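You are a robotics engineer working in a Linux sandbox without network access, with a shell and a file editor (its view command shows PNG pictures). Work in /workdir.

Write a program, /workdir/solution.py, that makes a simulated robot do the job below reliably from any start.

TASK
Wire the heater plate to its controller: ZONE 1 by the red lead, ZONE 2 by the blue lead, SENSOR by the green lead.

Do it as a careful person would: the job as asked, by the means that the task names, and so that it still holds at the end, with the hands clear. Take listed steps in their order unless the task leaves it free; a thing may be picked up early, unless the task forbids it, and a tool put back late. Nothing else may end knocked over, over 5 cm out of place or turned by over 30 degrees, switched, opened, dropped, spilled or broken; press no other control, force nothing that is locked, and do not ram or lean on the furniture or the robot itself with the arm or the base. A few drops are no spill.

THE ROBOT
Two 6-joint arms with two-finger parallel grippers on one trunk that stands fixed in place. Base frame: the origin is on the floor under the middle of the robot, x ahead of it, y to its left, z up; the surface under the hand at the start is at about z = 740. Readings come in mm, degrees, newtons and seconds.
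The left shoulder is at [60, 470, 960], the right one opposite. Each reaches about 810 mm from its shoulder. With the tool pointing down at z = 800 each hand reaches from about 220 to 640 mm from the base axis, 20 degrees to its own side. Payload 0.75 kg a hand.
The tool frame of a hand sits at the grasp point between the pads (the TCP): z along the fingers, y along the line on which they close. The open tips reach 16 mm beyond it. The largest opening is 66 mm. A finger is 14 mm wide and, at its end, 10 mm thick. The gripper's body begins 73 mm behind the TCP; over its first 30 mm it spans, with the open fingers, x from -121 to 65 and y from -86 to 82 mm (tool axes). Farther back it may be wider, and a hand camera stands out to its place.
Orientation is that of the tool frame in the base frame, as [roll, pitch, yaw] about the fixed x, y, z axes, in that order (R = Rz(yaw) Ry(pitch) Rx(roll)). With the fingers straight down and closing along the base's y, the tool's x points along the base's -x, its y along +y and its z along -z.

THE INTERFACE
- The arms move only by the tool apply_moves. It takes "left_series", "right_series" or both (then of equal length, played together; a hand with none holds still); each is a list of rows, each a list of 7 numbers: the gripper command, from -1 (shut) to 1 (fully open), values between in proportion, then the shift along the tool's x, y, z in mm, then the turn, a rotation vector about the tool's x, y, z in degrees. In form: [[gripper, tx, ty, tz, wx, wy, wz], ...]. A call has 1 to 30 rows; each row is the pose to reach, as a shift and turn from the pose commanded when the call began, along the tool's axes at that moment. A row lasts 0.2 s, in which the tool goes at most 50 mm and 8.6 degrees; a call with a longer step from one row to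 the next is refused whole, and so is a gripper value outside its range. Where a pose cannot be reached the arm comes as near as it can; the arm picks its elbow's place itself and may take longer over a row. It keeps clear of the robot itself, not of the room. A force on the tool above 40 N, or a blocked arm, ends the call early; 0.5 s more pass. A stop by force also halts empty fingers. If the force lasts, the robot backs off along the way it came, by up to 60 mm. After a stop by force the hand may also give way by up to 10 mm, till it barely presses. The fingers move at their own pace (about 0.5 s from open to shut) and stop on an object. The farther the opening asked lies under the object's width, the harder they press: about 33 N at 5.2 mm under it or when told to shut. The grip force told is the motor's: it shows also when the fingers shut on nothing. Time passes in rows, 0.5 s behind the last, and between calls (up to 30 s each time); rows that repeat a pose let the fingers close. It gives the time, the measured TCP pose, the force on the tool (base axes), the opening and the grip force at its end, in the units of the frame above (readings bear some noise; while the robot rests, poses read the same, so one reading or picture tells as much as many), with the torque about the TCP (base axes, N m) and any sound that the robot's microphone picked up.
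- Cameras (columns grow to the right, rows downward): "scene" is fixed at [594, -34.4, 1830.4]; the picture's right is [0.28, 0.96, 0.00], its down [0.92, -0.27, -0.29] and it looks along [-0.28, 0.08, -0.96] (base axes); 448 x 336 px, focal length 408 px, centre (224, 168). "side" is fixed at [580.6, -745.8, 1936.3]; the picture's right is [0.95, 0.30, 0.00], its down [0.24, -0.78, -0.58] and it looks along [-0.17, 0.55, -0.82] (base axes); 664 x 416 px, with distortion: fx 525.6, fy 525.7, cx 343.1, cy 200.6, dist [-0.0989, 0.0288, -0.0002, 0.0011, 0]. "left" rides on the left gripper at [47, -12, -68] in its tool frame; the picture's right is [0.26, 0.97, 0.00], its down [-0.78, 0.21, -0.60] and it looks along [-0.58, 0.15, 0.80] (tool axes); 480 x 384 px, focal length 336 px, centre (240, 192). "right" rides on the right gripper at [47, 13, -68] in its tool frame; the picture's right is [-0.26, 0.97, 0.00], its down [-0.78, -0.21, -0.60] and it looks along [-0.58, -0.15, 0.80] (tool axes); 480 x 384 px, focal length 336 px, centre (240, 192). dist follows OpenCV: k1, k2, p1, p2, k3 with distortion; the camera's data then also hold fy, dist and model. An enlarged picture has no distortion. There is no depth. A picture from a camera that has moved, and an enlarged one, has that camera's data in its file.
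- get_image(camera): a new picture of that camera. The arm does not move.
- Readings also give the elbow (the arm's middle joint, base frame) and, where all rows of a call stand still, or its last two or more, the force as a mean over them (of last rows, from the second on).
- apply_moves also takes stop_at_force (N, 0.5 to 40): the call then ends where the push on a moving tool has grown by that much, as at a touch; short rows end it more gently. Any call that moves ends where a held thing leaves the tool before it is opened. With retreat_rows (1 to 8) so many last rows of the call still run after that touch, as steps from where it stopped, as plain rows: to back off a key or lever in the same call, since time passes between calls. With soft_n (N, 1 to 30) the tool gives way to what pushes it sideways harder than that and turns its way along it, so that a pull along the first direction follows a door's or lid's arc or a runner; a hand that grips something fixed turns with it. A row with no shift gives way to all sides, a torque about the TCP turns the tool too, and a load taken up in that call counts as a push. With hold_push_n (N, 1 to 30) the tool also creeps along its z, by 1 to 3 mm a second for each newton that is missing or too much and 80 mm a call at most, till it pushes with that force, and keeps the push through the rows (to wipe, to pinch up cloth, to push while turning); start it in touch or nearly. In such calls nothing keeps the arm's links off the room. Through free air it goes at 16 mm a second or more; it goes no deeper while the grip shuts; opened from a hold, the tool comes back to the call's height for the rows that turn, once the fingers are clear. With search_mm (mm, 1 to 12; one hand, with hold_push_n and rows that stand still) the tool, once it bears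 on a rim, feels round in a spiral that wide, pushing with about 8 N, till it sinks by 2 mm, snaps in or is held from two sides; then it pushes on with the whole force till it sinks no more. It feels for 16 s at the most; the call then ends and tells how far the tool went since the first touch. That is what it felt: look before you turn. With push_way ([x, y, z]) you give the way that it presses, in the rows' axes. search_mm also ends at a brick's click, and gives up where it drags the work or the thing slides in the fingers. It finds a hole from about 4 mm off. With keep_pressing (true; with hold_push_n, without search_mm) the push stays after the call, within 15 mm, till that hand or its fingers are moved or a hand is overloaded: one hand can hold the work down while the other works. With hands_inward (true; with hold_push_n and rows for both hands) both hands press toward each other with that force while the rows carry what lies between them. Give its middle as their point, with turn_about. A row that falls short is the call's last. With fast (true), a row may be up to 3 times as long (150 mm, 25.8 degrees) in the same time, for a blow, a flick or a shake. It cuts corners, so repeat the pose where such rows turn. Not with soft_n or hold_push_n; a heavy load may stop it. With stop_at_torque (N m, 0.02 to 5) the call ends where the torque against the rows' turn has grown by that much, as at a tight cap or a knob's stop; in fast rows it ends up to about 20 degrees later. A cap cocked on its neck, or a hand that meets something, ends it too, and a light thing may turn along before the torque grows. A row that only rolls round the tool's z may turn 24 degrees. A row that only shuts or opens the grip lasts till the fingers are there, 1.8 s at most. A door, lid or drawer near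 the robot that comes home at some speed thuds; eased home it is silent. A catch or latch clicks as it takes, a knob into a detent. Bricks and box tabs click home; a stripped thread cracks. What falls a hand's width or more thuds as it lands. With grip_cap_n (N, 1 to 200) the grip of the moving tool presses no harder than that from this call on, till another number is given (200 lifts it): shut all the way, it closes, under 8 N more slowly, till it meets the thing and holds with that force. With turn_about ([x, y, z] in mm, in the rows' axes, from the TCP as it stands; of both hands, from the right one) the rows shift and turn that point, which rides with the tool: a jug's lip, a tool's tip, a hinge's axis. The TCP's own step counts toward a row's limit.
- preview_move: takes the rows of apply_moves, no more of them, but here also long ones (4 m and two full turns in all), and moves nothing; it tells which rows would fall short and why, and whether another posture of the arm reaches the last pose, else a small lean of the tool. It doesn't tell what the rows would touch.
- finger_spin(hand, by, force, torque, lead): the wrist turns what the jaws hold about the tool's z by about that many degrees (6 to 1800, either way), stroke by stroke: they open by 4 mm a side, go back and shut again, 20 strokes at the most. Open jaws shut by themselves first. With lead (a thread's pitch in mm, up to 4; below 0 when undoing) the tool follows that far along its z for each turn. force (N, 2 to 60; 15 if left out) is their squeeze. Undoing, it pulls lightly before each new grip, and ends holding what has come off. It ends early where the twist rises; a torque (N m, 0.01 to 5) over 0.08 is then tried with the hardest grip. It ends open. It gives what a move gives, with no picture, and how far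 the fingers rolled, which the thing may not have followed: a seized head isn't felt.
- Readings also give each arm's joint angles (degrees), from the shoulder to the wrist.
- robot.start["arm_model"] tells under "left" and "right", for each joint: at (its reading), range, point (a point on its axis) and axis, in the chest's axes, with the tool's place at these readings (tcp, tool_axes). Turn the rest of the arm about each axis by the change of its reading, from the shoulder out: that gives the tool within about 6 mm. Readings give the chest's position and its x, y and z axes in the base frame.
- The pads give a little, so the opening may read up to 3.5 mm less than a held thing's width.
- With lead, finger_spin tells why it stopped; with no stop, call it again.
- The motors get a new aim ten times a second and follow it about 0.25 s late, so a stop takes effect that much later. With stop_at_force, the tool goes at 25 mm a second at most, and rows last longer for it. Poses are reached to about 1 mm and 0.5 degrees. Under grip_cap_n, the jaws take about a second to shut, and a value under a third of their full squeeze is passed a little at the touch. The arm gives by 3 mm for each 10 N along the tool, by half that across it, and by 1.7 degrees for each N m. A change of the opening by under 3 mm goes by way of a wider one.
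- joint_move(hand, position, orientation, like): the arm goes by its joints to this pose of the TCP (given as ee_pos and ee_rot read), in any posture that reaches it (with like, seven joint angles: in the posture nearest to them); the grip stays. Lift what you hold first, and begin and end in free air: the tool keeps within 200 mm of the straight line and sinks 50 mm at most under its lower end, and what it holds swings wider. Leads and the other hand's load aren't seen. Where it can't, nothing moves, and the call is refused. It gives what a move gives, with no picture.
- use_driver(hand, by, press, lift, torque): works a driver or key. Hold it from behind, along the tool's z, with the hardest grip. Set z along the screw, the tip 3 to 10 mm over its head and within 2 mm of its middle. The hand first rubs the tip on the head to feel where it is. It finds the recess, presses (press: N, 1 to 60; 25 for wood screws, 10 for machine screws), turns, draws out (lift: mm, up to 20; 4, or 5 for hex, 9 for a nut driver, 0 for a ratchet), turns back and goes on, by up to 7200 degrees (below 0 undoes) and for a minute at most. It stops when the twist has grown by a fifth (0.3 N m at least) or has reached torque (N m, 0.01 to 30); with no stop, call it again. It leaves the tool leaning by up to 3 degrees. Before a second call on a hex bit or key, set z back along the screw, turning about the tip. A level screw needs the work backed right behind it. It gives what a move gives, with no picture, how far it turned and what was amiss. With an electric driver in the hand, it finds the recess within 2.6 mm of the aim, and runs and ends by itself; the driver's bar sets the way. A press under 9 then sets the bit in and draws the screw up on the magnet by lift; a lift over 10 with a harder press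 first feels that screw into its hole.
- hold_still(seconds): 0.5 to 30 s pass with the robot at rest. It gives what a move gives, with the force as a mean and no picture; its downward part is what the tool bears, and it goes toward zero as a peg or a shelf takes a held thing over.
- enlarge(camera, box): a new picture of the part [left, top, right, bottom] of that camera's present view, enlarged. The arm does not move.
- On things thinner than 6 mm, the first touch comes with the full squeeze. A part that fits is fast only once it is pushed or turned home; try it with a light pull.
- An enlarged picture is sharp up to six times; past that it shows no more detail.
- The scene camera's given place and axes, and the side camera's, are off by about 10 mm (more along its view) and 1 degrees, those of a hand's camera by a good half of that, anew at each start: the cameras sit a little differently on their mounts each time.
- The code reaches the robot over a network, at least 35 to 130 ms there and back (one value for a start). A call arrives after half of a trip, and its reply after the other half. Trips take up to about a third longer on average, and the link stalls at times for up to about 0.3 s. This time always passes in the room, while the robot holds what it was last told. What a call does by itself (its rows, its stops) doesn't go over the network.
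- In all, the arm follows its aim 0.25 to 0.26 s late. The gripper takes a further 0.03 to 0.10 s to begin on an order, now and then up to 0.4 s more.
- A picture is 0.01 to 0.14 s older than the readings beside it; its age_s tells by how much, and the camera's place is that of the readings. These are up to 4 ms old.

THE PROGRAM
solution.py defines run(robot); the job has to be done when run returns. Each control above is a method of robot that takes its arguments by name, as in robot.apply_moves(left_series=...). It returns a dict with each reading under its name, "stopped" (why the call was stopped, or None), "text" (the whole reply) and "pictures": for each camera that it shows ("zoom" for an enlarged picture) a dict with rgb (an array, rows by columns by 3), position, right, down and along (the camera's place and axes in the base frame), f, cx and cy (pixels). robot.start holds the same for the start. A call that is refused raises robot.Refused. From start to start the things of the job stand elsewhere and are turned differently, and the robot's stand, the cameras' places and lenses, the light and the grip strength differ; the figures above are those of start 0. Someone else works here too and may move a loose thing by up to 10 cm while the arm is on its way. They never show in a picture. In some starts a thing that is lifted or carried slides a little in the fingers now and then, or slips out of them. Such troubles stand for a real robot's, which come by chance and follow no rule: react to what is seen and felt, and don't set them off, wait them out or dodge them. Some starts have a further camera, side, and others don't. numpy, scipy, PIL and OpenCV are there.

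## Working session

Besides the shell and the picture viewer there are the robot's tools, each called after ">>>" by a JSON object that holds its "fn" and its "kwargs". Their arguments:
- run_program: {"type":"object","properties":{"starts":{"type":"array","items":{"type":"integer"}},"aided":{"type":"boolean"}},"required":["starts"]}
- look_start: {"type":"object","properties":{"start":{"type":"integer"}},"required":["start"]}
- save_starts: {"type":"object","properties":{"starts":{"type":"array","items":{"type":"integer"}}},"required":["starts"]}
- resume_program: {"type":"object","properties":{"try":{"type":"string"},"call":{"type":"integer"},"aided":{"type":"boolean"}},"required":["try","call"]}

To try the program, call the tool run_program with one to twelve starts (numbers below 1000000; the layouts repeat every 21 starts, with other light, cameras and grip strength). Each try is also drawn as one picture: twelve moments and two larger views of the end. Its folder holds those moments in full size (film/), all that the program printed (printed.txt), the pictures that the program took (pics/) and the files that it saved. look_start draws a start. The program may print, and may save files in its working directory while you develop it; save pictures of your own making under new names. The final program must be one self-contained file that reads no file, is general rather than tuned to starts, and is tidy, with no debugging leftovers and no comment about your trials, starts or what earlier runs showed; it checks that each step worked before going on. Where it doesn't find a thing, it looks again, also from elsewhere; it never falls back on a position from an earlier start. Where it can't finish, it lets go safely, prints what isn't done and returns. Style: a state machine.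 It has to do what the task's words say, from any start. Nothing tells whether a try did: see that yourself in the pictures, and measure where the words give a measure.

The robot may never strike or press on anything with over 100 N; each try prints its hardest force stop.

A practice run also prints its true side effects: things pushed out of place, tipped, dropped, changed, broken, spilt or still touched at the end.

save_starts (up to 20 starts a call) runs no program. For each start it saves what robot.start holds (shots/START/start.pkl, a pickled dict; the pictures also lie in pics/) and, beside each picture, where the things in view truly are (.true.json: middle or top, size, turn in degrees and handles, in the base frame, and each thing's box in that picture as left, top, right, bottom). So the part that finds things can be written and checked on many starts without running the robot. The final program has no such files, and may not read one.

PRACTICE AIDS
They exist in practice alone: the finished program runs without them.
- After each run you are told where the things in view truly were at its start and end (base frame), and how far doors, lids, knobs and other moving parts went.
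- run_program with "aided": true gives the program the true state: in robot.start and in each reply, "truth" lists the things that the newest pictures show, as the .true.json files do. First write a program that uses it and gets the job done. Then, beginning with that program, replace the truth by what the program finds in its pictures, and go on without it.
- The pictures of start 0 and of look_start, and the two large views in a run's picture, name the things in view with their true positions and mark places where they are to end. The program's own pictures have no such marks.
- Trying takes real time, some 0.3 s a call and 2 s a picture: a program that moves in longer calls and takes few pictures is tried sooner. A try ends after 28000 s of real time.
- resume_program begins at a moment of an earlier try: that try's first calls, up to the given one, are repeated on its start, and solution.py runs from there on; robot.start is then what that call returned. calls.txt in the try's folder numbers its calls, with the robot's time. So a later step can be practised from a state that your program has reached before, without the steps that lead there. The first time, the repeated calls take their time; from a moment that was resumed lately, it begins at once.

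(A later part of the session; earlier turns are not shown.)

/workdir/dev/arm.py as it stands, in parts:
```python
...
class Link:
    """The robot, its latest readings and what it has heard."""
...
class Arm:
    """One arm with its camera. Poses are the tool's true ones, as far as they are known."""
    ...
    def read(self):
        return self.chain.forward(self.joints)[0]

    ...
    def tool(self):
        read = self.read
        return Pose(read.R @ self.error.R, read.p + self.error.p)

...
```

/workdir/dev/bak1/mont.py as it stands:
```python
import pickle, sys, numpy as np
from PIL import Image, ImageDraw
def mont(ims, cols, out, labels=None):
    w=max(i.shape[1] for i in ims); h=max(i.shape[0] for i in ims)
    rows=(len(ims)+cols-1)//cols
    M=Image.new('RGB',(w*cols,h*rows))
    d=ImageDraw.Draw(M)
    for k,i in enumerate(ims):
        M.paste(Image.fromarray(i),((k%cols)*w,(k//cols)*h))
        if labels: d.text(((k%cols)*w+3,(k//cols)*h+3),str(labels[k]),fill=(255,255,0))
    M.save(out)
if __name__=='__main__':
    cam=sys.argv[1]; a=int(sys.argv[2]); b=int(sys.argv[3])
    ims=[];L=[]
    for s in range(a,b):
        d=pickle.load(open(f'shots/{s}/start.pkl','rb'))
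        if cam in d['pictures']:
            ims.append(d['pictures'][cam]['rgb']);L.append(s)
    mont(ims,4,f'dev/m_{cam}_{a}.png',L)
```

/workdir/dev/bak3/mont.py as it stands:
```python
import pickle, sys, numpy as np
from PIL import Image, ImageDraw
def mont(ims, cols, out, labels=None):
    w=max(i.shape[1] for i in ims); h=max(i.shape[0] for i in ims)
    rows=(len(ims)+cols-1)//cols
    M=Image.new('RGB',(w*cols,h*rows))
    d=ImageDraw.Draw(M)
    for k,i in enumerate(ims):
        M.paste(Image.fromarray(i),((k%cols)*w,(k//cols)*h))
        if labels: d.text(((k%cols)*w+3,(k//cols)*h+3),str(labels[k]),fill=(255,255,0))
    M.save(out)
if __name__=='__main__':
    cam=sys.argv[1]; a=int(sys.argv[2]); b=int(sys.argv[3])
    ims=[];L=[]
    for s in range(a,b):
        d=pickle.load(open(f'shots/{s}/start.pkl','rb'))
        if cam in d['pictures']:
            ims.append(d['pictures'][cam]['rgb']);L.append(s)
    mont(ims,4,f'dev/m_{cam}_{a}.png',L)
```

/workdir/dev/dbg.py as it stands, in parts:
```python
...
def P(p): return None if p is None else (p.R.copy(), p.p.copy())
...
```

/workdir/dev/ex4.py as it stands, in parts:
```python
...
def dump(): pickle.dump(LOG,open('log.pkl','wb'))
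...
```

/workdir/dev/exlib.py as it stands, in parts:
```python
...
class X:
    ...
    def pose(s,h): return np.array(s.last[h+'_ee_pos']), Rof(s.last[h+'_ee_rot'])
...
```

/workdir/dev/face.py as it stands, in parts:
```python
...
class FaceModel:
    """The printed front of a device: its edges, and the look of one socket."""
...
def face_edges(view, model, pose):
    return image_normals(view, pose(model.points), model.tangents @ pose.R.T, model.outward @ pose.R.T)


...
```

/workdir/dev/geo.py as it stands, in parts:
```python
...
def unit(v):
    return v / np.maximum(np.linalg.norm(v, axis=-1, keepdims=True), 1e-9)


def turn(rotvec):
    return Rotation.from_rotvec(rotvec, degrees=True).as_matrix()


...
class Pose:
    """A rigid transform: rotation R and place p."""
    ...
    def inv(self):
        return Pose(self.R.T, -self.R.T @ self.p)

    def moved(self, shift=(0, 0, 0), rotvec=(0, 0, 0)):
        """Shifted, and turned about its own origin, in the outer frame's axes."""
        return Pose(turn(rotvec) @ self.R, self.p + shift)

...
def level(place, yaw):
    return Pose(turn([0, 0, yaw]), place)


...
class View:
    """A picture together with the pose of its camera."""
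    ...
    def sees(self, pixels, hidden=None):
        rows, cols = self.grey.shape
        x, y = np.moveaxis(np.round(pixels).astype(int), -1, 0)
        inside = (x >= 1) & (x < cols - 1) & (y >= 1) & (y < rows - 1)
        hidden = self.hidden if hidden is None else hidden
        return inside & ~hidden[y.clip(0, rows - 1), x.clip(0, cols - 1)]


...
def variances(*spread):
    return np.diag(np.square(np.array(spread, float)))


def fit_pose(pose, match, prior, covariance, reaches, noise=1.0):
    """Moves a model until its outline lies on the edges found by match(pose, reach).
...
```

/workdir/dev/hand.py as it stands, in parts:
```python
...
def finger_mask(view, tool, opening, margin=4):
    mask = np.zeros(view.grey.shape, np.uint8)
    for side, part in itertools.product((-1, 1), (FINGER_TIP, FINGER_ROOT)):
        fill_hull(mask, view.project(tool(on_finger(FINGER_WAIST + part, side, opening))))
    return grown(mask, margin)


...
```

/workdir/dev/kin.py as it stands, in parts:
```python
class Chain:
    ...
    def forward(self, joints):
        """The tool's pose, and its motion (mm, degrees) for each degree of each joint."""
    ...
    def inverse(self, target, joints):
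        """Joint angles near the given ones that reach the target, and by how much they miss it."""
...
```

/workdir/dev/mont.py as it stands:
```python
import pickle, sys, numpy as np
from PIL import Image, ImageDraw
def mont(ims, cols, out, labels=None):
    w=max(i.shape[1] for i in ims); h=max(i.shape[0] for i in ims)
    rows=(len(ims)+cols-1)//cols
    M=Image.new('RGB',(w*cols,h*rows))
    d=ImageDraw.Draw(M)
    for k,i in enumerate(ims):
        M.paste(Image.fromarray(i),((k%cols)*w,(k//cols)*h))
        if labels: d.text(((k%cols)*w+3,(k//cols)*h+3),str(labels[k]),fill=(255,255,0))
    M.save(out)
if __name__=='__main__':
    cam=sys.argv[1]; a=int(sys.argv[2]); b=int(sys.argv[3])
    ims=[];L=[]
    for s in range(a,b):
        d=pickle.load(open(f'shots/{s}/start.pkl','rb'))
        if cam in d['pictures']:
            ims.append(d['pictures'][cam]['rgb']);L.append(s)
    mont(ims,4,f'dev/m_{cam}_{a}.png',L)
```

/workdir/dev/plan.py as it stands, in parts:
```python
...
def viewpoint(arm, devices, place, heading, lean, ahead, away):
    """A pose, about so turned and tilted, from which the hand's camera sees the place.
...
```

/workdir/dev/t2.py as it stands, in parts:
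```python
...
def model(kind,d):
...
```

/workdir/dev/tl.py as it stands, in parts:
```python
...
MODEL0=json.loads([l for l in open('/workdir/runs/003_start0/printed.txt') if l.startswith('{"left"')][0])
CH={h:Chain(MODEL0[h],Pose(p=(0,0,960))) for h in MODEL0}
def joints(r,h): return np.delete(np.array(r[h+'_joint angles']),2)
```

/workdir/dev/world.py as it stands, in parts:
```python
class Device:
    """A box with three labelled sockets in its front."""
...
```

```bash
cd /workdir/dev; cat > jo_fit.py <<'E'
from tl import *
from scipy.optimize import least_squares
D=pickle.load(open('jo.pkl','rb'))
def chain(run,h):
    return CH[h]
def resid(cam,r):
    a=cam.inv()(r['true']); b=r['cam']; d=np.linalg.norm(b,axis=1,keepdims=True)
    lat=(unit(a)-unit(b))*d
    return np.r_[lat.ravel(), 0.25*(np.linalg.norm(a,axis=1)-d[:,0])]
def torque(ch,q):
    t,J=ch.forward(q); return J[2]*57.3/1000   # lever of tcp
def cam_of(model,x,r,h):
    ch=CH[h]; read=Pose(*r['read']); m=Pose(*r['mount'])
    if model=='none': return read@m
    if model=='belief': return Pose(*r['tool'])@m
    if model=='A': return Pose(read.R@turn(x[:3]),read.p+x[3:6])@m
    t,J=r['fw']
    dq=x[:6].copy()
    if model in('C','D'): dq=dq+np.r_[0,x[9:11],0,0,0]*r['lever']
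    if model=='D': dq=dq+np.r_[0,0,0,x[11:13],0]*r['lever']*5
    w=J@dq; tool=read.moved(w[:3],w[3:])
    return tool@Pose(turn(x[6:9]))@m
PRI={'A':[3,3,3,8,8,8],'B':[3]*6+[.5]*3,'C':[3]*6+[.5]*3+[3,3],'D':[3]*6+[.5]*3+[3,3,3,3]}
if __name__=='__main__':
  for run,recs in D.items():
    for h in ('left','right'):
        R=[r for r in recs if r['h']==h]
        if len(R)<15: continue
        for r in R: r['fw']=CH[h].forward(r['q']); r['lever']=r['fw'][1][2]*57.3/1000
        o='%s %s n%d'%(run,h[0],len(R))
        rms=lambda m,x: np.sqrt(np.mean([np.sum(resid(cam_of(m,x,r,h),r)**2)/len(r['true']) for r in R]))
        o+=' none %.1f belief %.1f'%(rms('none',0),rms('belief',0))
        for m in 'ABC':
            s=least_squares(lambda x: np.r_[np.concatenate([resid(cam_of(m,x,r,h),r)/np.sqrt(len(r['true'])) for r in R])/3,x/PRI[m]],np.zeros(len(PRI[m])),loss='soft_l1')
            o+=' %s %.1f'%(m,rms(m,s.x))
            if m=='C': o+=' '+str(s.x.round(1))
        print(o,flush=True)
E
time OMP_NUM_THREADS=1 python3 jo_fit.py
```

```text
018_start10 l n29 none 26.4 belief 25.0 A 11.7 B 6.9 C 6.2 [-1.3 -4.   1.3  3.2 -0.3 -3.1 -0.8  0.7  0.1 -5.1 -0.7]
018_start10 r n35 none 17.0 belief 16.0 A 7.6 B 6.1 C 5.8 [-0.1 -2.2  0.5  1.2 -0.9  4.1  0.7  0.8  0.1 -2.1 -1.7]
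018_start11 l n21 none 19.8 belief 16.0 A 10.6 B 6.0 C 5.6 [-0.8 -1.2 -0.9  2.2  2.9  0.2 -0.4  0.1 -0.  -3.1  0.5]
018_start11 r n23 none 5.9 belief 6.5 A 5.5 B 5.5 C 5.0 [ 0.1 -2.3  0.8  0.1 -1.1  0.6  0.2  0.5  0.  -2.1 -1.5]
018_start13 l n23 none 13.7 belief 10.2 A 7.1 B 6.0 C 5.8 [-0.2 -1.4  0.5  1.6 -0.8 -0.  -0.2  0.8  0.  -1.  -1.2]
018_start13 r n24 none 15.0 belief 17.1 A 7.5 B 6.0 C 5.6 [ 0.2 -1.7  0.  -1.1  0.7  3.7  0.   0.5  0.1 -2.2 -1.3]
018_start14 l n28 none 9.4 belief 8.8 A 7.3 B 4.6 C 4.2 [ 0.6 -1.8 -0.3 -1.4 -0.   0.5 -0.3  0.8 -0.  -2.1 -2.4]
018_start14 r n32 none 26.9 belief 22.5 A 12.7 B 8.5 C 7.1 [-1.7 -6.3  2.7  3.8 -2.1  0.4  0.9  2.1 -0.  -6.9  0.4]
018_start15 l n47 none 9.8 belief 9.6 A 6.7 B 6.8 C 6.7 [-0.3 -1.  -0.6  0.   0.9 -0.5 -0.5  0.5  0.  -0.9 -1.9]
018_start15 r n32 none 34.5 belief 29.4 A 16.0 B 7.2 C 6.8 [ 1.6 -1.3 -0.7 -5.3  1.4 -0.5  0.2  0.4 -0.  -2.6 -0.1]
018_start17 l n33 none 6.2 belief 6.4 A 4.5 B 4.6 C 4.4 [ 0.3 -2.   0.4 -0.5  0.1 -1.4 -0.2  0.5  0.  -1.8 -1.1]
018_start17 r n47 none 39.9 belief 34.0 A 17.1 B 7.9 C 7.5 [ 2.7 -2.6  0.5 -5.8 -2.5  3.4  0.4  1.   0.1 -2.9 -2.6]
018_start19 l n46 none 28.5 belief 26.6 A 8.0 B 5.2 C 5.0 [-0.2 -1.9 -0.9 -1.9  3.5  0.5 -0.2  0.5 -0.  -4.   0.2]
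018_start19 r n28 none 17.5 belief 13.8 A 8.7 B 7.3 C 6.7 [ 1.2 -2.6  0.4 -1.6 -2.1 -0.8  0.9  0.2 -0.  -3.1 -2. ]
018_start4 l n42 none 25.9 belief 23.4 A 9.5 B 5.1 C 4.5 [-1.6 -3.  -0.1  2.9  2.2 -3.7 -0.2  0.7  0.1 -6.2  0.6]
018_start4 r n38 none 12.1 belief 9.7 A 8.2 B 7.5 C 6.7 [-0.1 -3.6  0.8  1.2 -1.5  1.1  1.   1.5  0.  -4.5 -1.4]
018_start8 l n41 none 20.1 belief 20.0 A 7.7 B 5.7 C 5.2 [-0.8 -2.6  0.7  2.  -0.3 -2.8 -0.4  1.1  0.1 -3.3 -0.6]
018_start8 r n40 none 22.4 belief 16.0 A 11.2 B 5.2 C 4.9 [-1.3 -1.8  0.3  3.2  0.9  0.9  0.3  0.5  0.  -2.2 -1. ]
018_start9 l n15 none 12.2 belief 10.5 A 6.3 B 6.4 C 6.1 [-0.  -2.6  0.8  0.  -0.5  2.3 -0.7  0.5 -0.  -2.9 -0.8]
018_start9 r n81 none 16.4 belief 19.7 A 9.8 B 6.0 C 5.9 [ 1.2 -2.7  1.9 -0.3 -3.4  1.6  0.1  0.6  0.  -2.1 -1.1]
019_start11 l n23 none 20.3 belief 20.4 A 10.1 B 6.7 C 6.2 [-0.7 -2.1 -0.7  2.1  2.8  0.2 -0.5  0.2 -0.  -4.4  0.5]
019_start11 r n31 none 6.1 belief 6.8 A 5.7 B 5.8 C 5.1 [ 0.1 -3.   1.2  0.  -1.4  0.7  0.3  0.6  0.  -3.  -1.4]
019_start19 l n41 none 29.8 belief 27.7 A 7.8 B 5.6 C 5.1 [-0.1 -2.7 -0.9 -2.   3.4  0.3 -0.3  0.4 -0.  -6.1 -0.4]
019_start19 r n36 none 15.7 belief 12.9 A 6.9 B 6.0 C 5.4 [ 1.1 -2.4  0.1 -1.5 -1.9 -0.6  0.8  0.1 -0.  -3.3 -1.8]
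019_start21 l n31 none 6.6 belief 6.4 A 5.1 B 4.9 C 4.8 [ 0.  -0.4 -0.5 -0.2  0.7 -1.  -0.1  0.3  0.  -0.6 -1.2]
019_start21 r n38 none 8.2 belief 8.1 A 6.0 B 6.2 C 5.6 [-0.1 -2.7  0.9  0.1 -0.7  1.   0.6  0.6  0.  -3.3 -1. ]
019_start22 l n84 none 33.1 belief 18.3 A 14.2 B 8.9 C 7.5 [-0.6 -7.6  2.8  3.3 -4.6  6.6 -0.2  2.4 -0.  -7.2 -5.9]
019_start22 r n22 none 22.1 belief 20.5 A 10.5 B 4.9 C 4.7 [ 0.8 -1.2 -0.5 -3.2  1.7  1.6  0.2  0.2  0.  -2.7  0.4]
019_start23 l n26 none 13.9 belief 10.3 A 6.2 B 4.9 C 4.7 [ 0.5 -1.2 -0.3 -1.7  1.1 -1.1 -0.2  0.1  0.  -2.1 -1. ]
019_start23 r n25 none 11.0 belief 10.5 A 8.1 B 6.3 C 5.9 [ 0.8 -1.7  0.6 -1.5 -1.5 -1.6  0.6  0.7 -0.  -1.5 -1.9]
019_start24 l n29 none 30.9 belief 25.2 A 17.4 B 7.2 C 7.1 [ 2.4 -1.3  0.7 -4.7 -3.1 -2.4 -1.1  1.   0.1 -0.1 -1.9]
019_start24 r n31 none 28.7 belief 22.7 A 15.2 B 5.9 C 5.3 [-1.9 -3.   1.   4.5  0.9  0.2  0.6  0.5 -0.  -3.6  0.2]
019_start25 l n24 none 26.7 belief 28.1 A 11.4 B 5.1 C 4.6 [-1.4 -2.  -0.2  3.2  2.5 -3.5 -0.6  0.2  0.1 -4.7  1.3]
019_start25 r n36 none 12.6 belief 10.2 A 8.5 B 7.3 C 6.7 [-0.1 -2.8  0.8  1.3 -1.2  1.3  0.8  1.2  0.  -3.2 -1.1]
019_start26 l n40 none 20.5 belief 13.8 A 11.7 B 7.2 C 7.0 [ 1.2 -1.4  0.4 -2.9 -0.7 -2.5 -0.3  0.3  0.1 -1.4 -0.8]
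019_start26 r n23 none 10.1 belief 9.8 A 6.7 B 5.3 C 4.9 [ 0.4 -1.5 -0.1 -1.5  0.3 -0.2  0.2  0.6 -0.  -2.1 -0.3]
019_start27 l n33 none 12.9 belief 13.3 A 8.0 B 5.5 C 4.9 [-0.5 -3.5  1.4  2.1 -1.3  2.9 -0.4  0.8 -0.  -4.4 -0.5]
019_start27 r n33 none 20.0 belief 20.6 A 11.8 B 7.9 C 6.5 [ 1.4 -5.3  1.6 -1.2 -4.3  0.9  1.7  1.5  0.  -6.1 -2.6]
019_start36 l n48 none 10.6 belief 10.1 A 6.6 B 7.0 C 6.9 [-0.2 -1.4  0.  -0.   0.7 -0.4 -0.4  0.6  0.  -1.2 -1. ]
019_start36 r n33 none 35.4 belief 31.0 A 15.7 B 8.6 C 8.1 [ 1.7 -1.7 -0.3 -5.2  1.2 -0.6  0.2  0.4 -0.  -2.9  0. ]
019_start38 l n28 none 8.2 belief 7.6 A 6.9 B 7.1 C 6.7 [ 0.2 -2.1  0.4 -0.5 -0.3 -1.3 -0.3  0.6  0.  -2.2 -2.4]
019_start38 r n38 none 39.2 belief 35.4 A 18.6 B 9.0 C 8.5 [ 2.8 -2.5  0.9 -5.8 -2.9  3.3  0.3  0.9  0.1 -2.3 -3.2]
019_start9 l n22 none 9.9 belief 8.7 A 5.6 B 5.9 C 5.3 [-0.  -2.9  0.8 -0.2 -0.4  2.3 -0.3  0.5 -0.  -3.9 -0.6]
019_start9 r n28 none 15.7 belief 16.8 A 10.8 B 6.6 C 6.3 [ 0.8 -2.9  2.  -0.4 -3.5  1.3 -0.1  0.9  0.  -2.2 -1.2]
020_start22 l n71 none 29.9 belief 21.8 A 14.9 B 7.9 C 6.8 [-0.7 -5.9  2.9  3.6 -4.4  6.6  0.2  1.5 -0.1 -3.7 -6.5]
020_start22 r n44 none 34.1 belief 28.1 A 9.8 B 7.4 C 6.7 [ 0.9 -4.5 -0.4 -3.2  1.1  1.7  1.   1.3  0.  -6.8 -1.4]
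020_start26 l n41 none 17.6 belief 14.2 A 11.4 B 6.6 C 6.2 [ 1.  -2.1 -0.5 -2.6  0.2 -2.4 -0.7  0.7  0.  -3.8  0.1]
020_start26 r n50 none 12.3 belief 10.9 A 7.0 B 6.4 C 5.3 [ 0.3 -4.8  0.1 -1.8 -0.1 -0.6  0.8  1.8 -0.  -7.1 -0.9]
020_start3 l n54 none 31.3 belief 24.0 A 17.3 B 6.6 C 6.6 [ 2.8 -2.2  1.6 -5.1 -3.5 -2.  -0.9  1.4  0.1  1.5 -1.7]
020_start3 r n46 none 29.9 belief 23.4 A 13.7 B 7.7 C 5.9 [-1.6 -6.9  0.3  3.7  1.3 -0.   0.3  2.  -0.  -9.8 -1.5]
020_start8 l n44 none 22.4 belief 21.8 A 8.0 B 6.0 C 5.4 [-0.7 -3.4  1.   1.9 -0.6 -2.9 -0.4  1.3  0.1 -3.9 -1.7]
020_start8 r n44 none 23.3 belief 16.5 A 11.5 B 6.3 C 5.9 [-1.3 -2.4  0.3  3.2  0.6  1.1  0.5  0.5  0.  -2.5 -2.4]
real	1m4.220s
user	1m3.720s
sys	0m0.152s
```

```bash
cd /workdir/dev; cat > jo_pool.py <<'E'
from jo_fit import *
def levers(ch,q):
    # vertical motion per radian (m) of elbow, wrist and tcp, for each joint
    t,J=ch.forward(q); axes=J[3:].T
    w=t(ch.wrist); lt=J[2]*57.3/1000
    lw=lt+np.cross(axes,w-t.p)[:,2]/1000; lw[3:]=0
    return lt,lw
G=[]
for run,recs in D.items():
    for h in('left','right'):
        R=[r for r in recs if r['h']==h and (r['kind']!='plug' or r['cam'][0,2]<520)]
        for r in R: r['lt'],r['lw']=levers(CH[h],r['q']); r['off']=Pose(*r['read'])@CH[h].forward(r['q'])[0].inv()
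        G.append((run,h,R))
def feats(r,h,use):
    """columns: joint-angle features (6 x k), and tool-frame twist features (6 x m)"""
    s=1 if h=='left' else -1; F=[];N=[]
    def add(n,j,v): 
        if n.rstrip('0123456789') in use: c=np.zeros(12); c[j]=v; F.append(c); N.append(n)
    for j in (1,2,4): add('c%d'%j,j,1)
    for j in (1,2): add('lw%d'%j,j,r['lw'][j])
    for j in (3,4,5): add('lt%d'%j,j,r['lt'][j]*5)
    for j in range(6): add('m%d'%j,6+j,1 if j in(0,2,4) else s)
    return np.array(F).T.reshape(12,-1),N
def fit(use,show=False):
    k=len(feats(G[0][2][0],'left',use)[1]); th=np.zeros(k); X=[np.zeros(9) for g in G]
    for it in range(3):
        H=np.eye(k)/25; b=-th/25; blocks=[]; ALL=[]
        for (run,h,R),x in zip(G,X):
            A=[];B=[];e=[]
            for r in R:
                F,N=feats(r,h,use); u=F@th
                t,J=CH[h].forward(r['q']+x[:6]+u[:6]); t=r['off']@t; t=t@Pose(turn(u[9:]+x[6:]),u[6:9]); cam=t@Pose(*r['mount']); r0=resid(cam,r); r['res']=r0; r['camp']=cam
                T=np.array([(resid(t.moved(d[:3],d[3:])@Pose(*r['mount']),r)-r0)/.01 for d in np.eye(6)*.01]).T
                TT=np.c_[T@J,T[:,:3]@t.R,T[:,3:]@t.R]; n=len(r['true']); rr=np.sqrt((r0**2).sum()/n); w=1/np.sqrt(n)/3/(1+(rr/8)**2)**.5
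                A.append(np.c_[TT[:,:6],TT[:,9:]]*w); B.append(TT@F*w); e.append(r0*w); ALL.append((r['kind'][:4]+r['state'],rr))
            A,B,e=map(np.concatenate,(A,B,e)); P=np.diag(1/np.array([3]*6+[.3]*3)**2); Hi=np.linalg.inv(A.T@A+P); g=-A.T@e-P@x
            H+=B.T@B-B.T@A@Hi@A.T@B; b+=-B.T@e-B.T@A@Hi@g; blocks.append((Hi,g,A.T@B))
        d=np.linalg.solve(H,b) if k else th; th=th+d
        X=[x+Hi@(g-AB@d) for x,(Hi,g,AB) in zip(X,blocks)]
    print(use,dict(zip(N,th.round(2).tolist())))
    print('   ',{k:round(float(np.median([a[1] for a in ALL if a[0]==k])),1) for k in sorted({a[0] for a in ALL})},'sd',np.std(X,0).round(2),'mean',np.mean(X,0).round(2),flush=True)
    return th,X
if __name__=='__main__':
    for use in (('c',),('c','lw'),('c','lw','lt'),('c','m'),('c','lw','lt','m')): th,X=fit(use)
    pickle.dump((th,X,G),open('pool.pkl','wb'))
E
time OMP_NUM_THREADS=1 python3 jo_pool.py
```

```text
('c',) {'c1': -0.37, 'c2': 0.05, 'c4': 0.23}
    {'facecarry': 2.2, 'faceinspect': 1.8, 'faceread_faces': 2.2, 'faceverify': 2.1, 'plughover': 2.6, 'pluglocate': 3.6, 'plugsearch': 9.8, 'plugsurvey': 8.1} sd [1.17 0.68 0.99 2.74 1.81 2.2  0.2  0.2  0.02] mean [ 0.18 -0.    0.   -0.13  0.    0.51  0.01  0.18  0.01]
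('c', 'lw') {'c1': -1.3, 'c2': 1.92, 'c4': 0.77, 'lw1': -2.67, 'lw2': 8.84}
    {'facecarry': 2.1, 'faceinspect': 2.3, 'faceread_faces': 2.4, 'faceverify': 2.0, 'plughover': 2.9, 'pluglocate': 3.3, 'plugsearch': 9.6, 'plugsurvey': 7.6} sd [1.15 0.71 1.06 2.72 1.87 2.19 0.2  0.21 0.02] mean [ 0.35 -0.01  0.01 -0.28  0.01  0.6   0.04  0.39  0.01]
('c', 'lw', 'lt') {'c1': -0.95, 'c2': 1.5, 'c4': 1.02, 'lw1': -1.66, 'lw2': 7.76, 'lt3': -0.75, 'lt4': -0.85, 'lt5': 0.01}
    {'facecarry': 2.2, 'faceinspect': 2.2, 'faceread_faces': 2.1, 'faceverify': 2.0, 'plughover': 2.5, 'pluglocate': 3.2, 'plugsearch': 9.5, 'plugsurvey': 7.6} sd [1.17 0.69 1.03 2.72 1.84 2.2  0.16 0.24 0.02] mean [ 0.37 -0.01  0.01 -0.27  0.01  0.57  0.04  0.52  0.01]
('c', 'm') {'c1': 0.35, 'c2': -0.67, 'c4': 0.37, 'm0': 4.67, 'm1': 1.91, 'm2': -8.78, 'm3': 0.26, 'm4': 0.67, 'm5': -0.2}
    {'facecarry': 2.5, 'faceinspect': 1.8, 'faceread_faces': 2.3, 'faceverify': 2.8, 'plughover': 2.4, 'pluglocate': 2.7, 'plugsearch': 8.5, 'plugsurvey': 6.8} sd [1.18 0.67 0.99 2.79 1.81 2.28 0.16 0.21 0.02] mean [-0.03  0.   -0.   -0.32  0.   -0.    0.05  0.    0.01]
('c', 'lw', 'lt', 'm') {'c1': 1.46, 'c2': 0.26, 'c4': 0.68, 'lw1': 0.57, 'lw2': 6.34, 'lt3': 1.54, 'lt4': 0.79, 'lt5': -0.08, 'm0': 5.44, 'm1': 1.16, 'm2': -11.4, 'm3': -0.09, 'm4': 0.56, 'm5': -0.39}
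    {'facecarry': 2.0, 'faceinspect': 2.3, 'faceread_faces': 2.1, 'faceverify': 2.4, 'plughover': 2.2, 'pluglocate': 3.0, 'plugsearch': 8.1, 'plugsurvey': 6.5} sd [1.16 0.72 1.1  2.82 1.91 2.26 0.19 0.21 0.02] mean [-0.01  0.01  0.   -0.34  0.   -0.    0.07  0.    0.01]
real	0m32.573s
user	0m32.012s
sys	0m0.168s
```

```bash
cd /workdir/dev; cat > jo_sim.py <<'E'
from tl import *
for f in ('arm','world','plan'): exec(compile(open(f'{f}.py').read(),f,'exec'))
lay=pickle.load(open('lay.pkl','rb')); DD=pickle.load(open('jo.pkl','rb'))
MODELS=[FaceModel(False,-42,84),FaceModel(True,-44.2,36)]
class RB: pass
def setup(s):
    l=lay[s]; r=RB(); r.start=pickle.load(open(f'/workdir/shots/{s}/start.pkl','rb')); r.start['arm_model']=MODEL0; link=Link(r)
    arms=[Arm(link,'left'),Arm(link,'right')]
    C=Device('c',MODELS[0],(150,200,130)); H=Device('h',MODELS[1],(220,230,84)); C.pose=level(*l['heat controller'][:2]); H.pose=level(*l['heater plate'][:2])
    return arms,[C,H]
def eff(p,tool):
    E=-np.eye(6); E[:3,3:]=np.radians(np.cross(np.eye(3),p-tool.p)); return E
RES=variances(3,3,3,.6,.6,.6)
def info(arms,devs,a,k,tool):
    arm,d=arms[a],devs[k]; v=View(arm.open_pictures[0],tool@arm.mount); v.hidden=finger_mask(v,tool,66)
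    px,n=face_edges(v,d.model,d.pose); g=v.sees(px)
    if g.sum()<90: return np.zeros((24,24)),0
    _,cov,_=fit_pose(d.pose,lambda p,r:[(v,d.model.points[g],n[g],px[g])],d.pose,variances(99,99,99,99,99,99),(2,),2.5)
    q=arm.chain.inverse(tool,arm.chain.rest)[0]; E=eff(d.pose.p,tool); Hm=np.zeros((6,24)); Hm[:,6*a:6*a+6]=E@arm.chain.forward(q)[1]; Hm[:,12+6*k:18+6*k]=np.eye(6)
    return Hm.T@np.linalg.inv(cov+E@RES@E.T)@Hm,g.mean()
P0=np.diag(np.r_[[1.3,.9,1.1,3,2,2.4]*2,[25,25,.5,.2,.2,10]*2]**2)
TEST={a:[(r['state'],CH[h].forward(r['q']),r['true'][0]) for v in list(DD.values())[::3] for r in v if r['h']==h and r['kind']=='plug'] for a,h in enumerate(('left','right'))}
def score(I,devs):
    P=np.linalg.inv(np.linalg.inv(P0)+I); out={}
    for a in (0,1):
        for st,(t,J),p in TEST[a][::3]:
            Hm=np.zeros((3,24)); Hm[:,6*a:6*a+6]=(eff(p,t)@J)[:3]; Hm[:,12+6*a:18+6*a]=-eff(p,devs[a].pose)[:3]
            out.setdefault(st,[]).append(np.trace(Hm@P@Hm.T))
    return np.array([np.sqrt(np.mean(out[k])) for k in ('survey','locate','hover')]),np.sqrt(np.diag(P))
S=[setup(s) for s in (1,3,5,8,12)]
C={}
for other in (0,1):
  for sw in (-40,0,40):
    for lean,ahead,away in ((35,18,230),(10,22,270),(-10,45,330),(55,15,270)):
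        rows=[];vis=[]
        for arms,devs in S:
            I=0
            for a in (0,1):
                k=a^other; d=devs[k]; t=viewpoint(arms[a],devs,d.pose((0,0,12)),d.pose.yaw+sw*arms[a].side,lean,ahead,away)
                i,g=info(arms,devs,a,k,t) if t else (np.zeros((24,24)),0); I=I+i; vis.append(g)
            rows.append(I)
        C[other,sw,lean,ahead,away]=(rows,np.mean(vis).round(2),np.min(vis).round(2))
chosen=[(0,0,35,18,230)]
def ev(keys): return np.mean([score(sum(C[k][0][i] for k in keys),S[i][1])[0] for i in range(len(S))],0)
print(ev(chosen))
for it in range(4):
    r=sorted((ev(chosen+[k]).sum().round(1),k,C[k][1:]) for k in C); print(r[:4]); chosen.append(r[0][1]); print(ev(chosen),score(sum(C[k][0][0] for k in chosen),S[0][1])[1].round(1))
E
time OMP_NUM_THREADS=1 python3 jo_sim.py; python3 - <<'E'
import pickle,glob,numpy as np
for f in sorted(glob.glob('/workdir/runs/01[6-9]*/log.pkl')+glob.glob('/workdir/runs/020*/log.pkl')):
    L=pickle.load(open(f,'rb')); S={}
    for k,h,d in L:
        if k=='pic':
            for t in d['truth'] or []:
                if 'heat' in t['name']: S.setdefault(t['name'],set()).add((*t['centre'],t['yaw']))
    if any(len(v)>1 for v in S.values()): print(f,S)
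E
```

```text
[18.1  12.3  10.96]
[(np.float64(21.9), (0, 0, -10, 45, 330), (np.float64(1.0), np.float64(0.96))), (np.float64(22.7), (0, -40, -10, 45, 330), (np.float64(0.98), np.float64(0.96))), (np.float64(26.5), (1, -40, 35, 18, 230), (np.float64(0.96), np.float64(0.92))), (np.float64(26.6), (1, -40, 55, 15, 270), (np.float64(0.9), np.float64(0.89)))]
[8.73 6.59 6.61] [ 1.1  0.6  0.8  0.6  0.7  1.1  1.1  0.6  0.8  0.6  0.7  1.2  7.7 10.8  0.5  0.2  0.2  1.6  7.  11.5  0.5  0.2  0.2  1.6]
[(np.float64(17.4), (1, -40, 55, 15, 270), (np.float64(0.9), np.float64(0.89))), (np.float64(17.6), (0, -40, 55, 15, 270), (np.float64(0.9), np.float64(0.87))), (np.float64(17.6), (1, -40, 35, 18, 230), (np.float64(0.96), np.float64(0.92))), (np.float64(17.7), (0, 0, 55, 15, 270), (np.float64(0.9), np.float64(0.89)))]
[6.94 5.35 5.11] [0.4 0.5 0.8 0.5 0.6 0.8 0.4 0.5 0.7 0.5 0.6 0.8 4.1 4.6 0.5 0.2 0.2 0.7 4.4 4.5 0.5 0.2 0.2 0.8]
[(np.float64(14.8), (0, -40, -10, 45, 330), (np.float64(0.98), np.float64(0.96))), (np.float64(15.0), (0, 0, -10, 45, 330), (np.float64(1.0), np.float64(0.96))), (np.float64(15.0), (0, 40, 55, 15, 270), (np.float64(0.83), np.float64(0.75))), (np.float64(15.1), (0, -40, 55, 15, 270), (np.float64(0.9), np.float64(0.87)))]
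[5.75 4.57 4.5 ] [0.4 0.5 0.7 0.4 0.5 0.7 0.4 0.5 0.7 0.4 0.5 0.7 3.7 4.2 0.5 0.2 0.2 0.6 4.  4.2 0.5 0.2 0.2 0.7]
[(np.float64(13.1), (0, -40, 55, 15, 270), (np.float64(0.9), np.float64(0.87))), (np.float64(13.1), (0, 0, 55, 15, 270), (np.float64(0.9), np.float64(0.89))), (np.float64(13.2), (0, 40, 55, 15, 270), (np.float64(0.83), np.float64(0.75))), (np.float64(13.5), (0, -40, -10, 45, 330), (np.float64(0.98), np.float64(0.96)))]
[5.12 4.11 3.9 ] [0.3 0.5 0.6 0.3 0.3 0.5 0.4 0.5 0.7 0.4 0.4 0.7 3.2 3.6 0.5 0.2 0.2 0.5 3.7 3.9 0.5 0.2 0.2 0.6]
/workdir/runs/018_start4/log.pkl {'heat controller': {(579.0, 191.0, 805.0, -82.0), (580.0, 190.0, 805.0, -82.0)}, 'heater plate': {(695.0, -114.0, 781.0, -79.0)}}
/workdir/runs/020_start22/log.pkl {'heat controller': {(631.0, 124.0, 805.0, -94.0), (630.0, 124.0, 805.0, -94.0)}, 'heater plate': {(701.0, -226.0, 781.0, -103.0)}}
real	0m21.664s
user	0m21.105s
sys	0m0.137s
```

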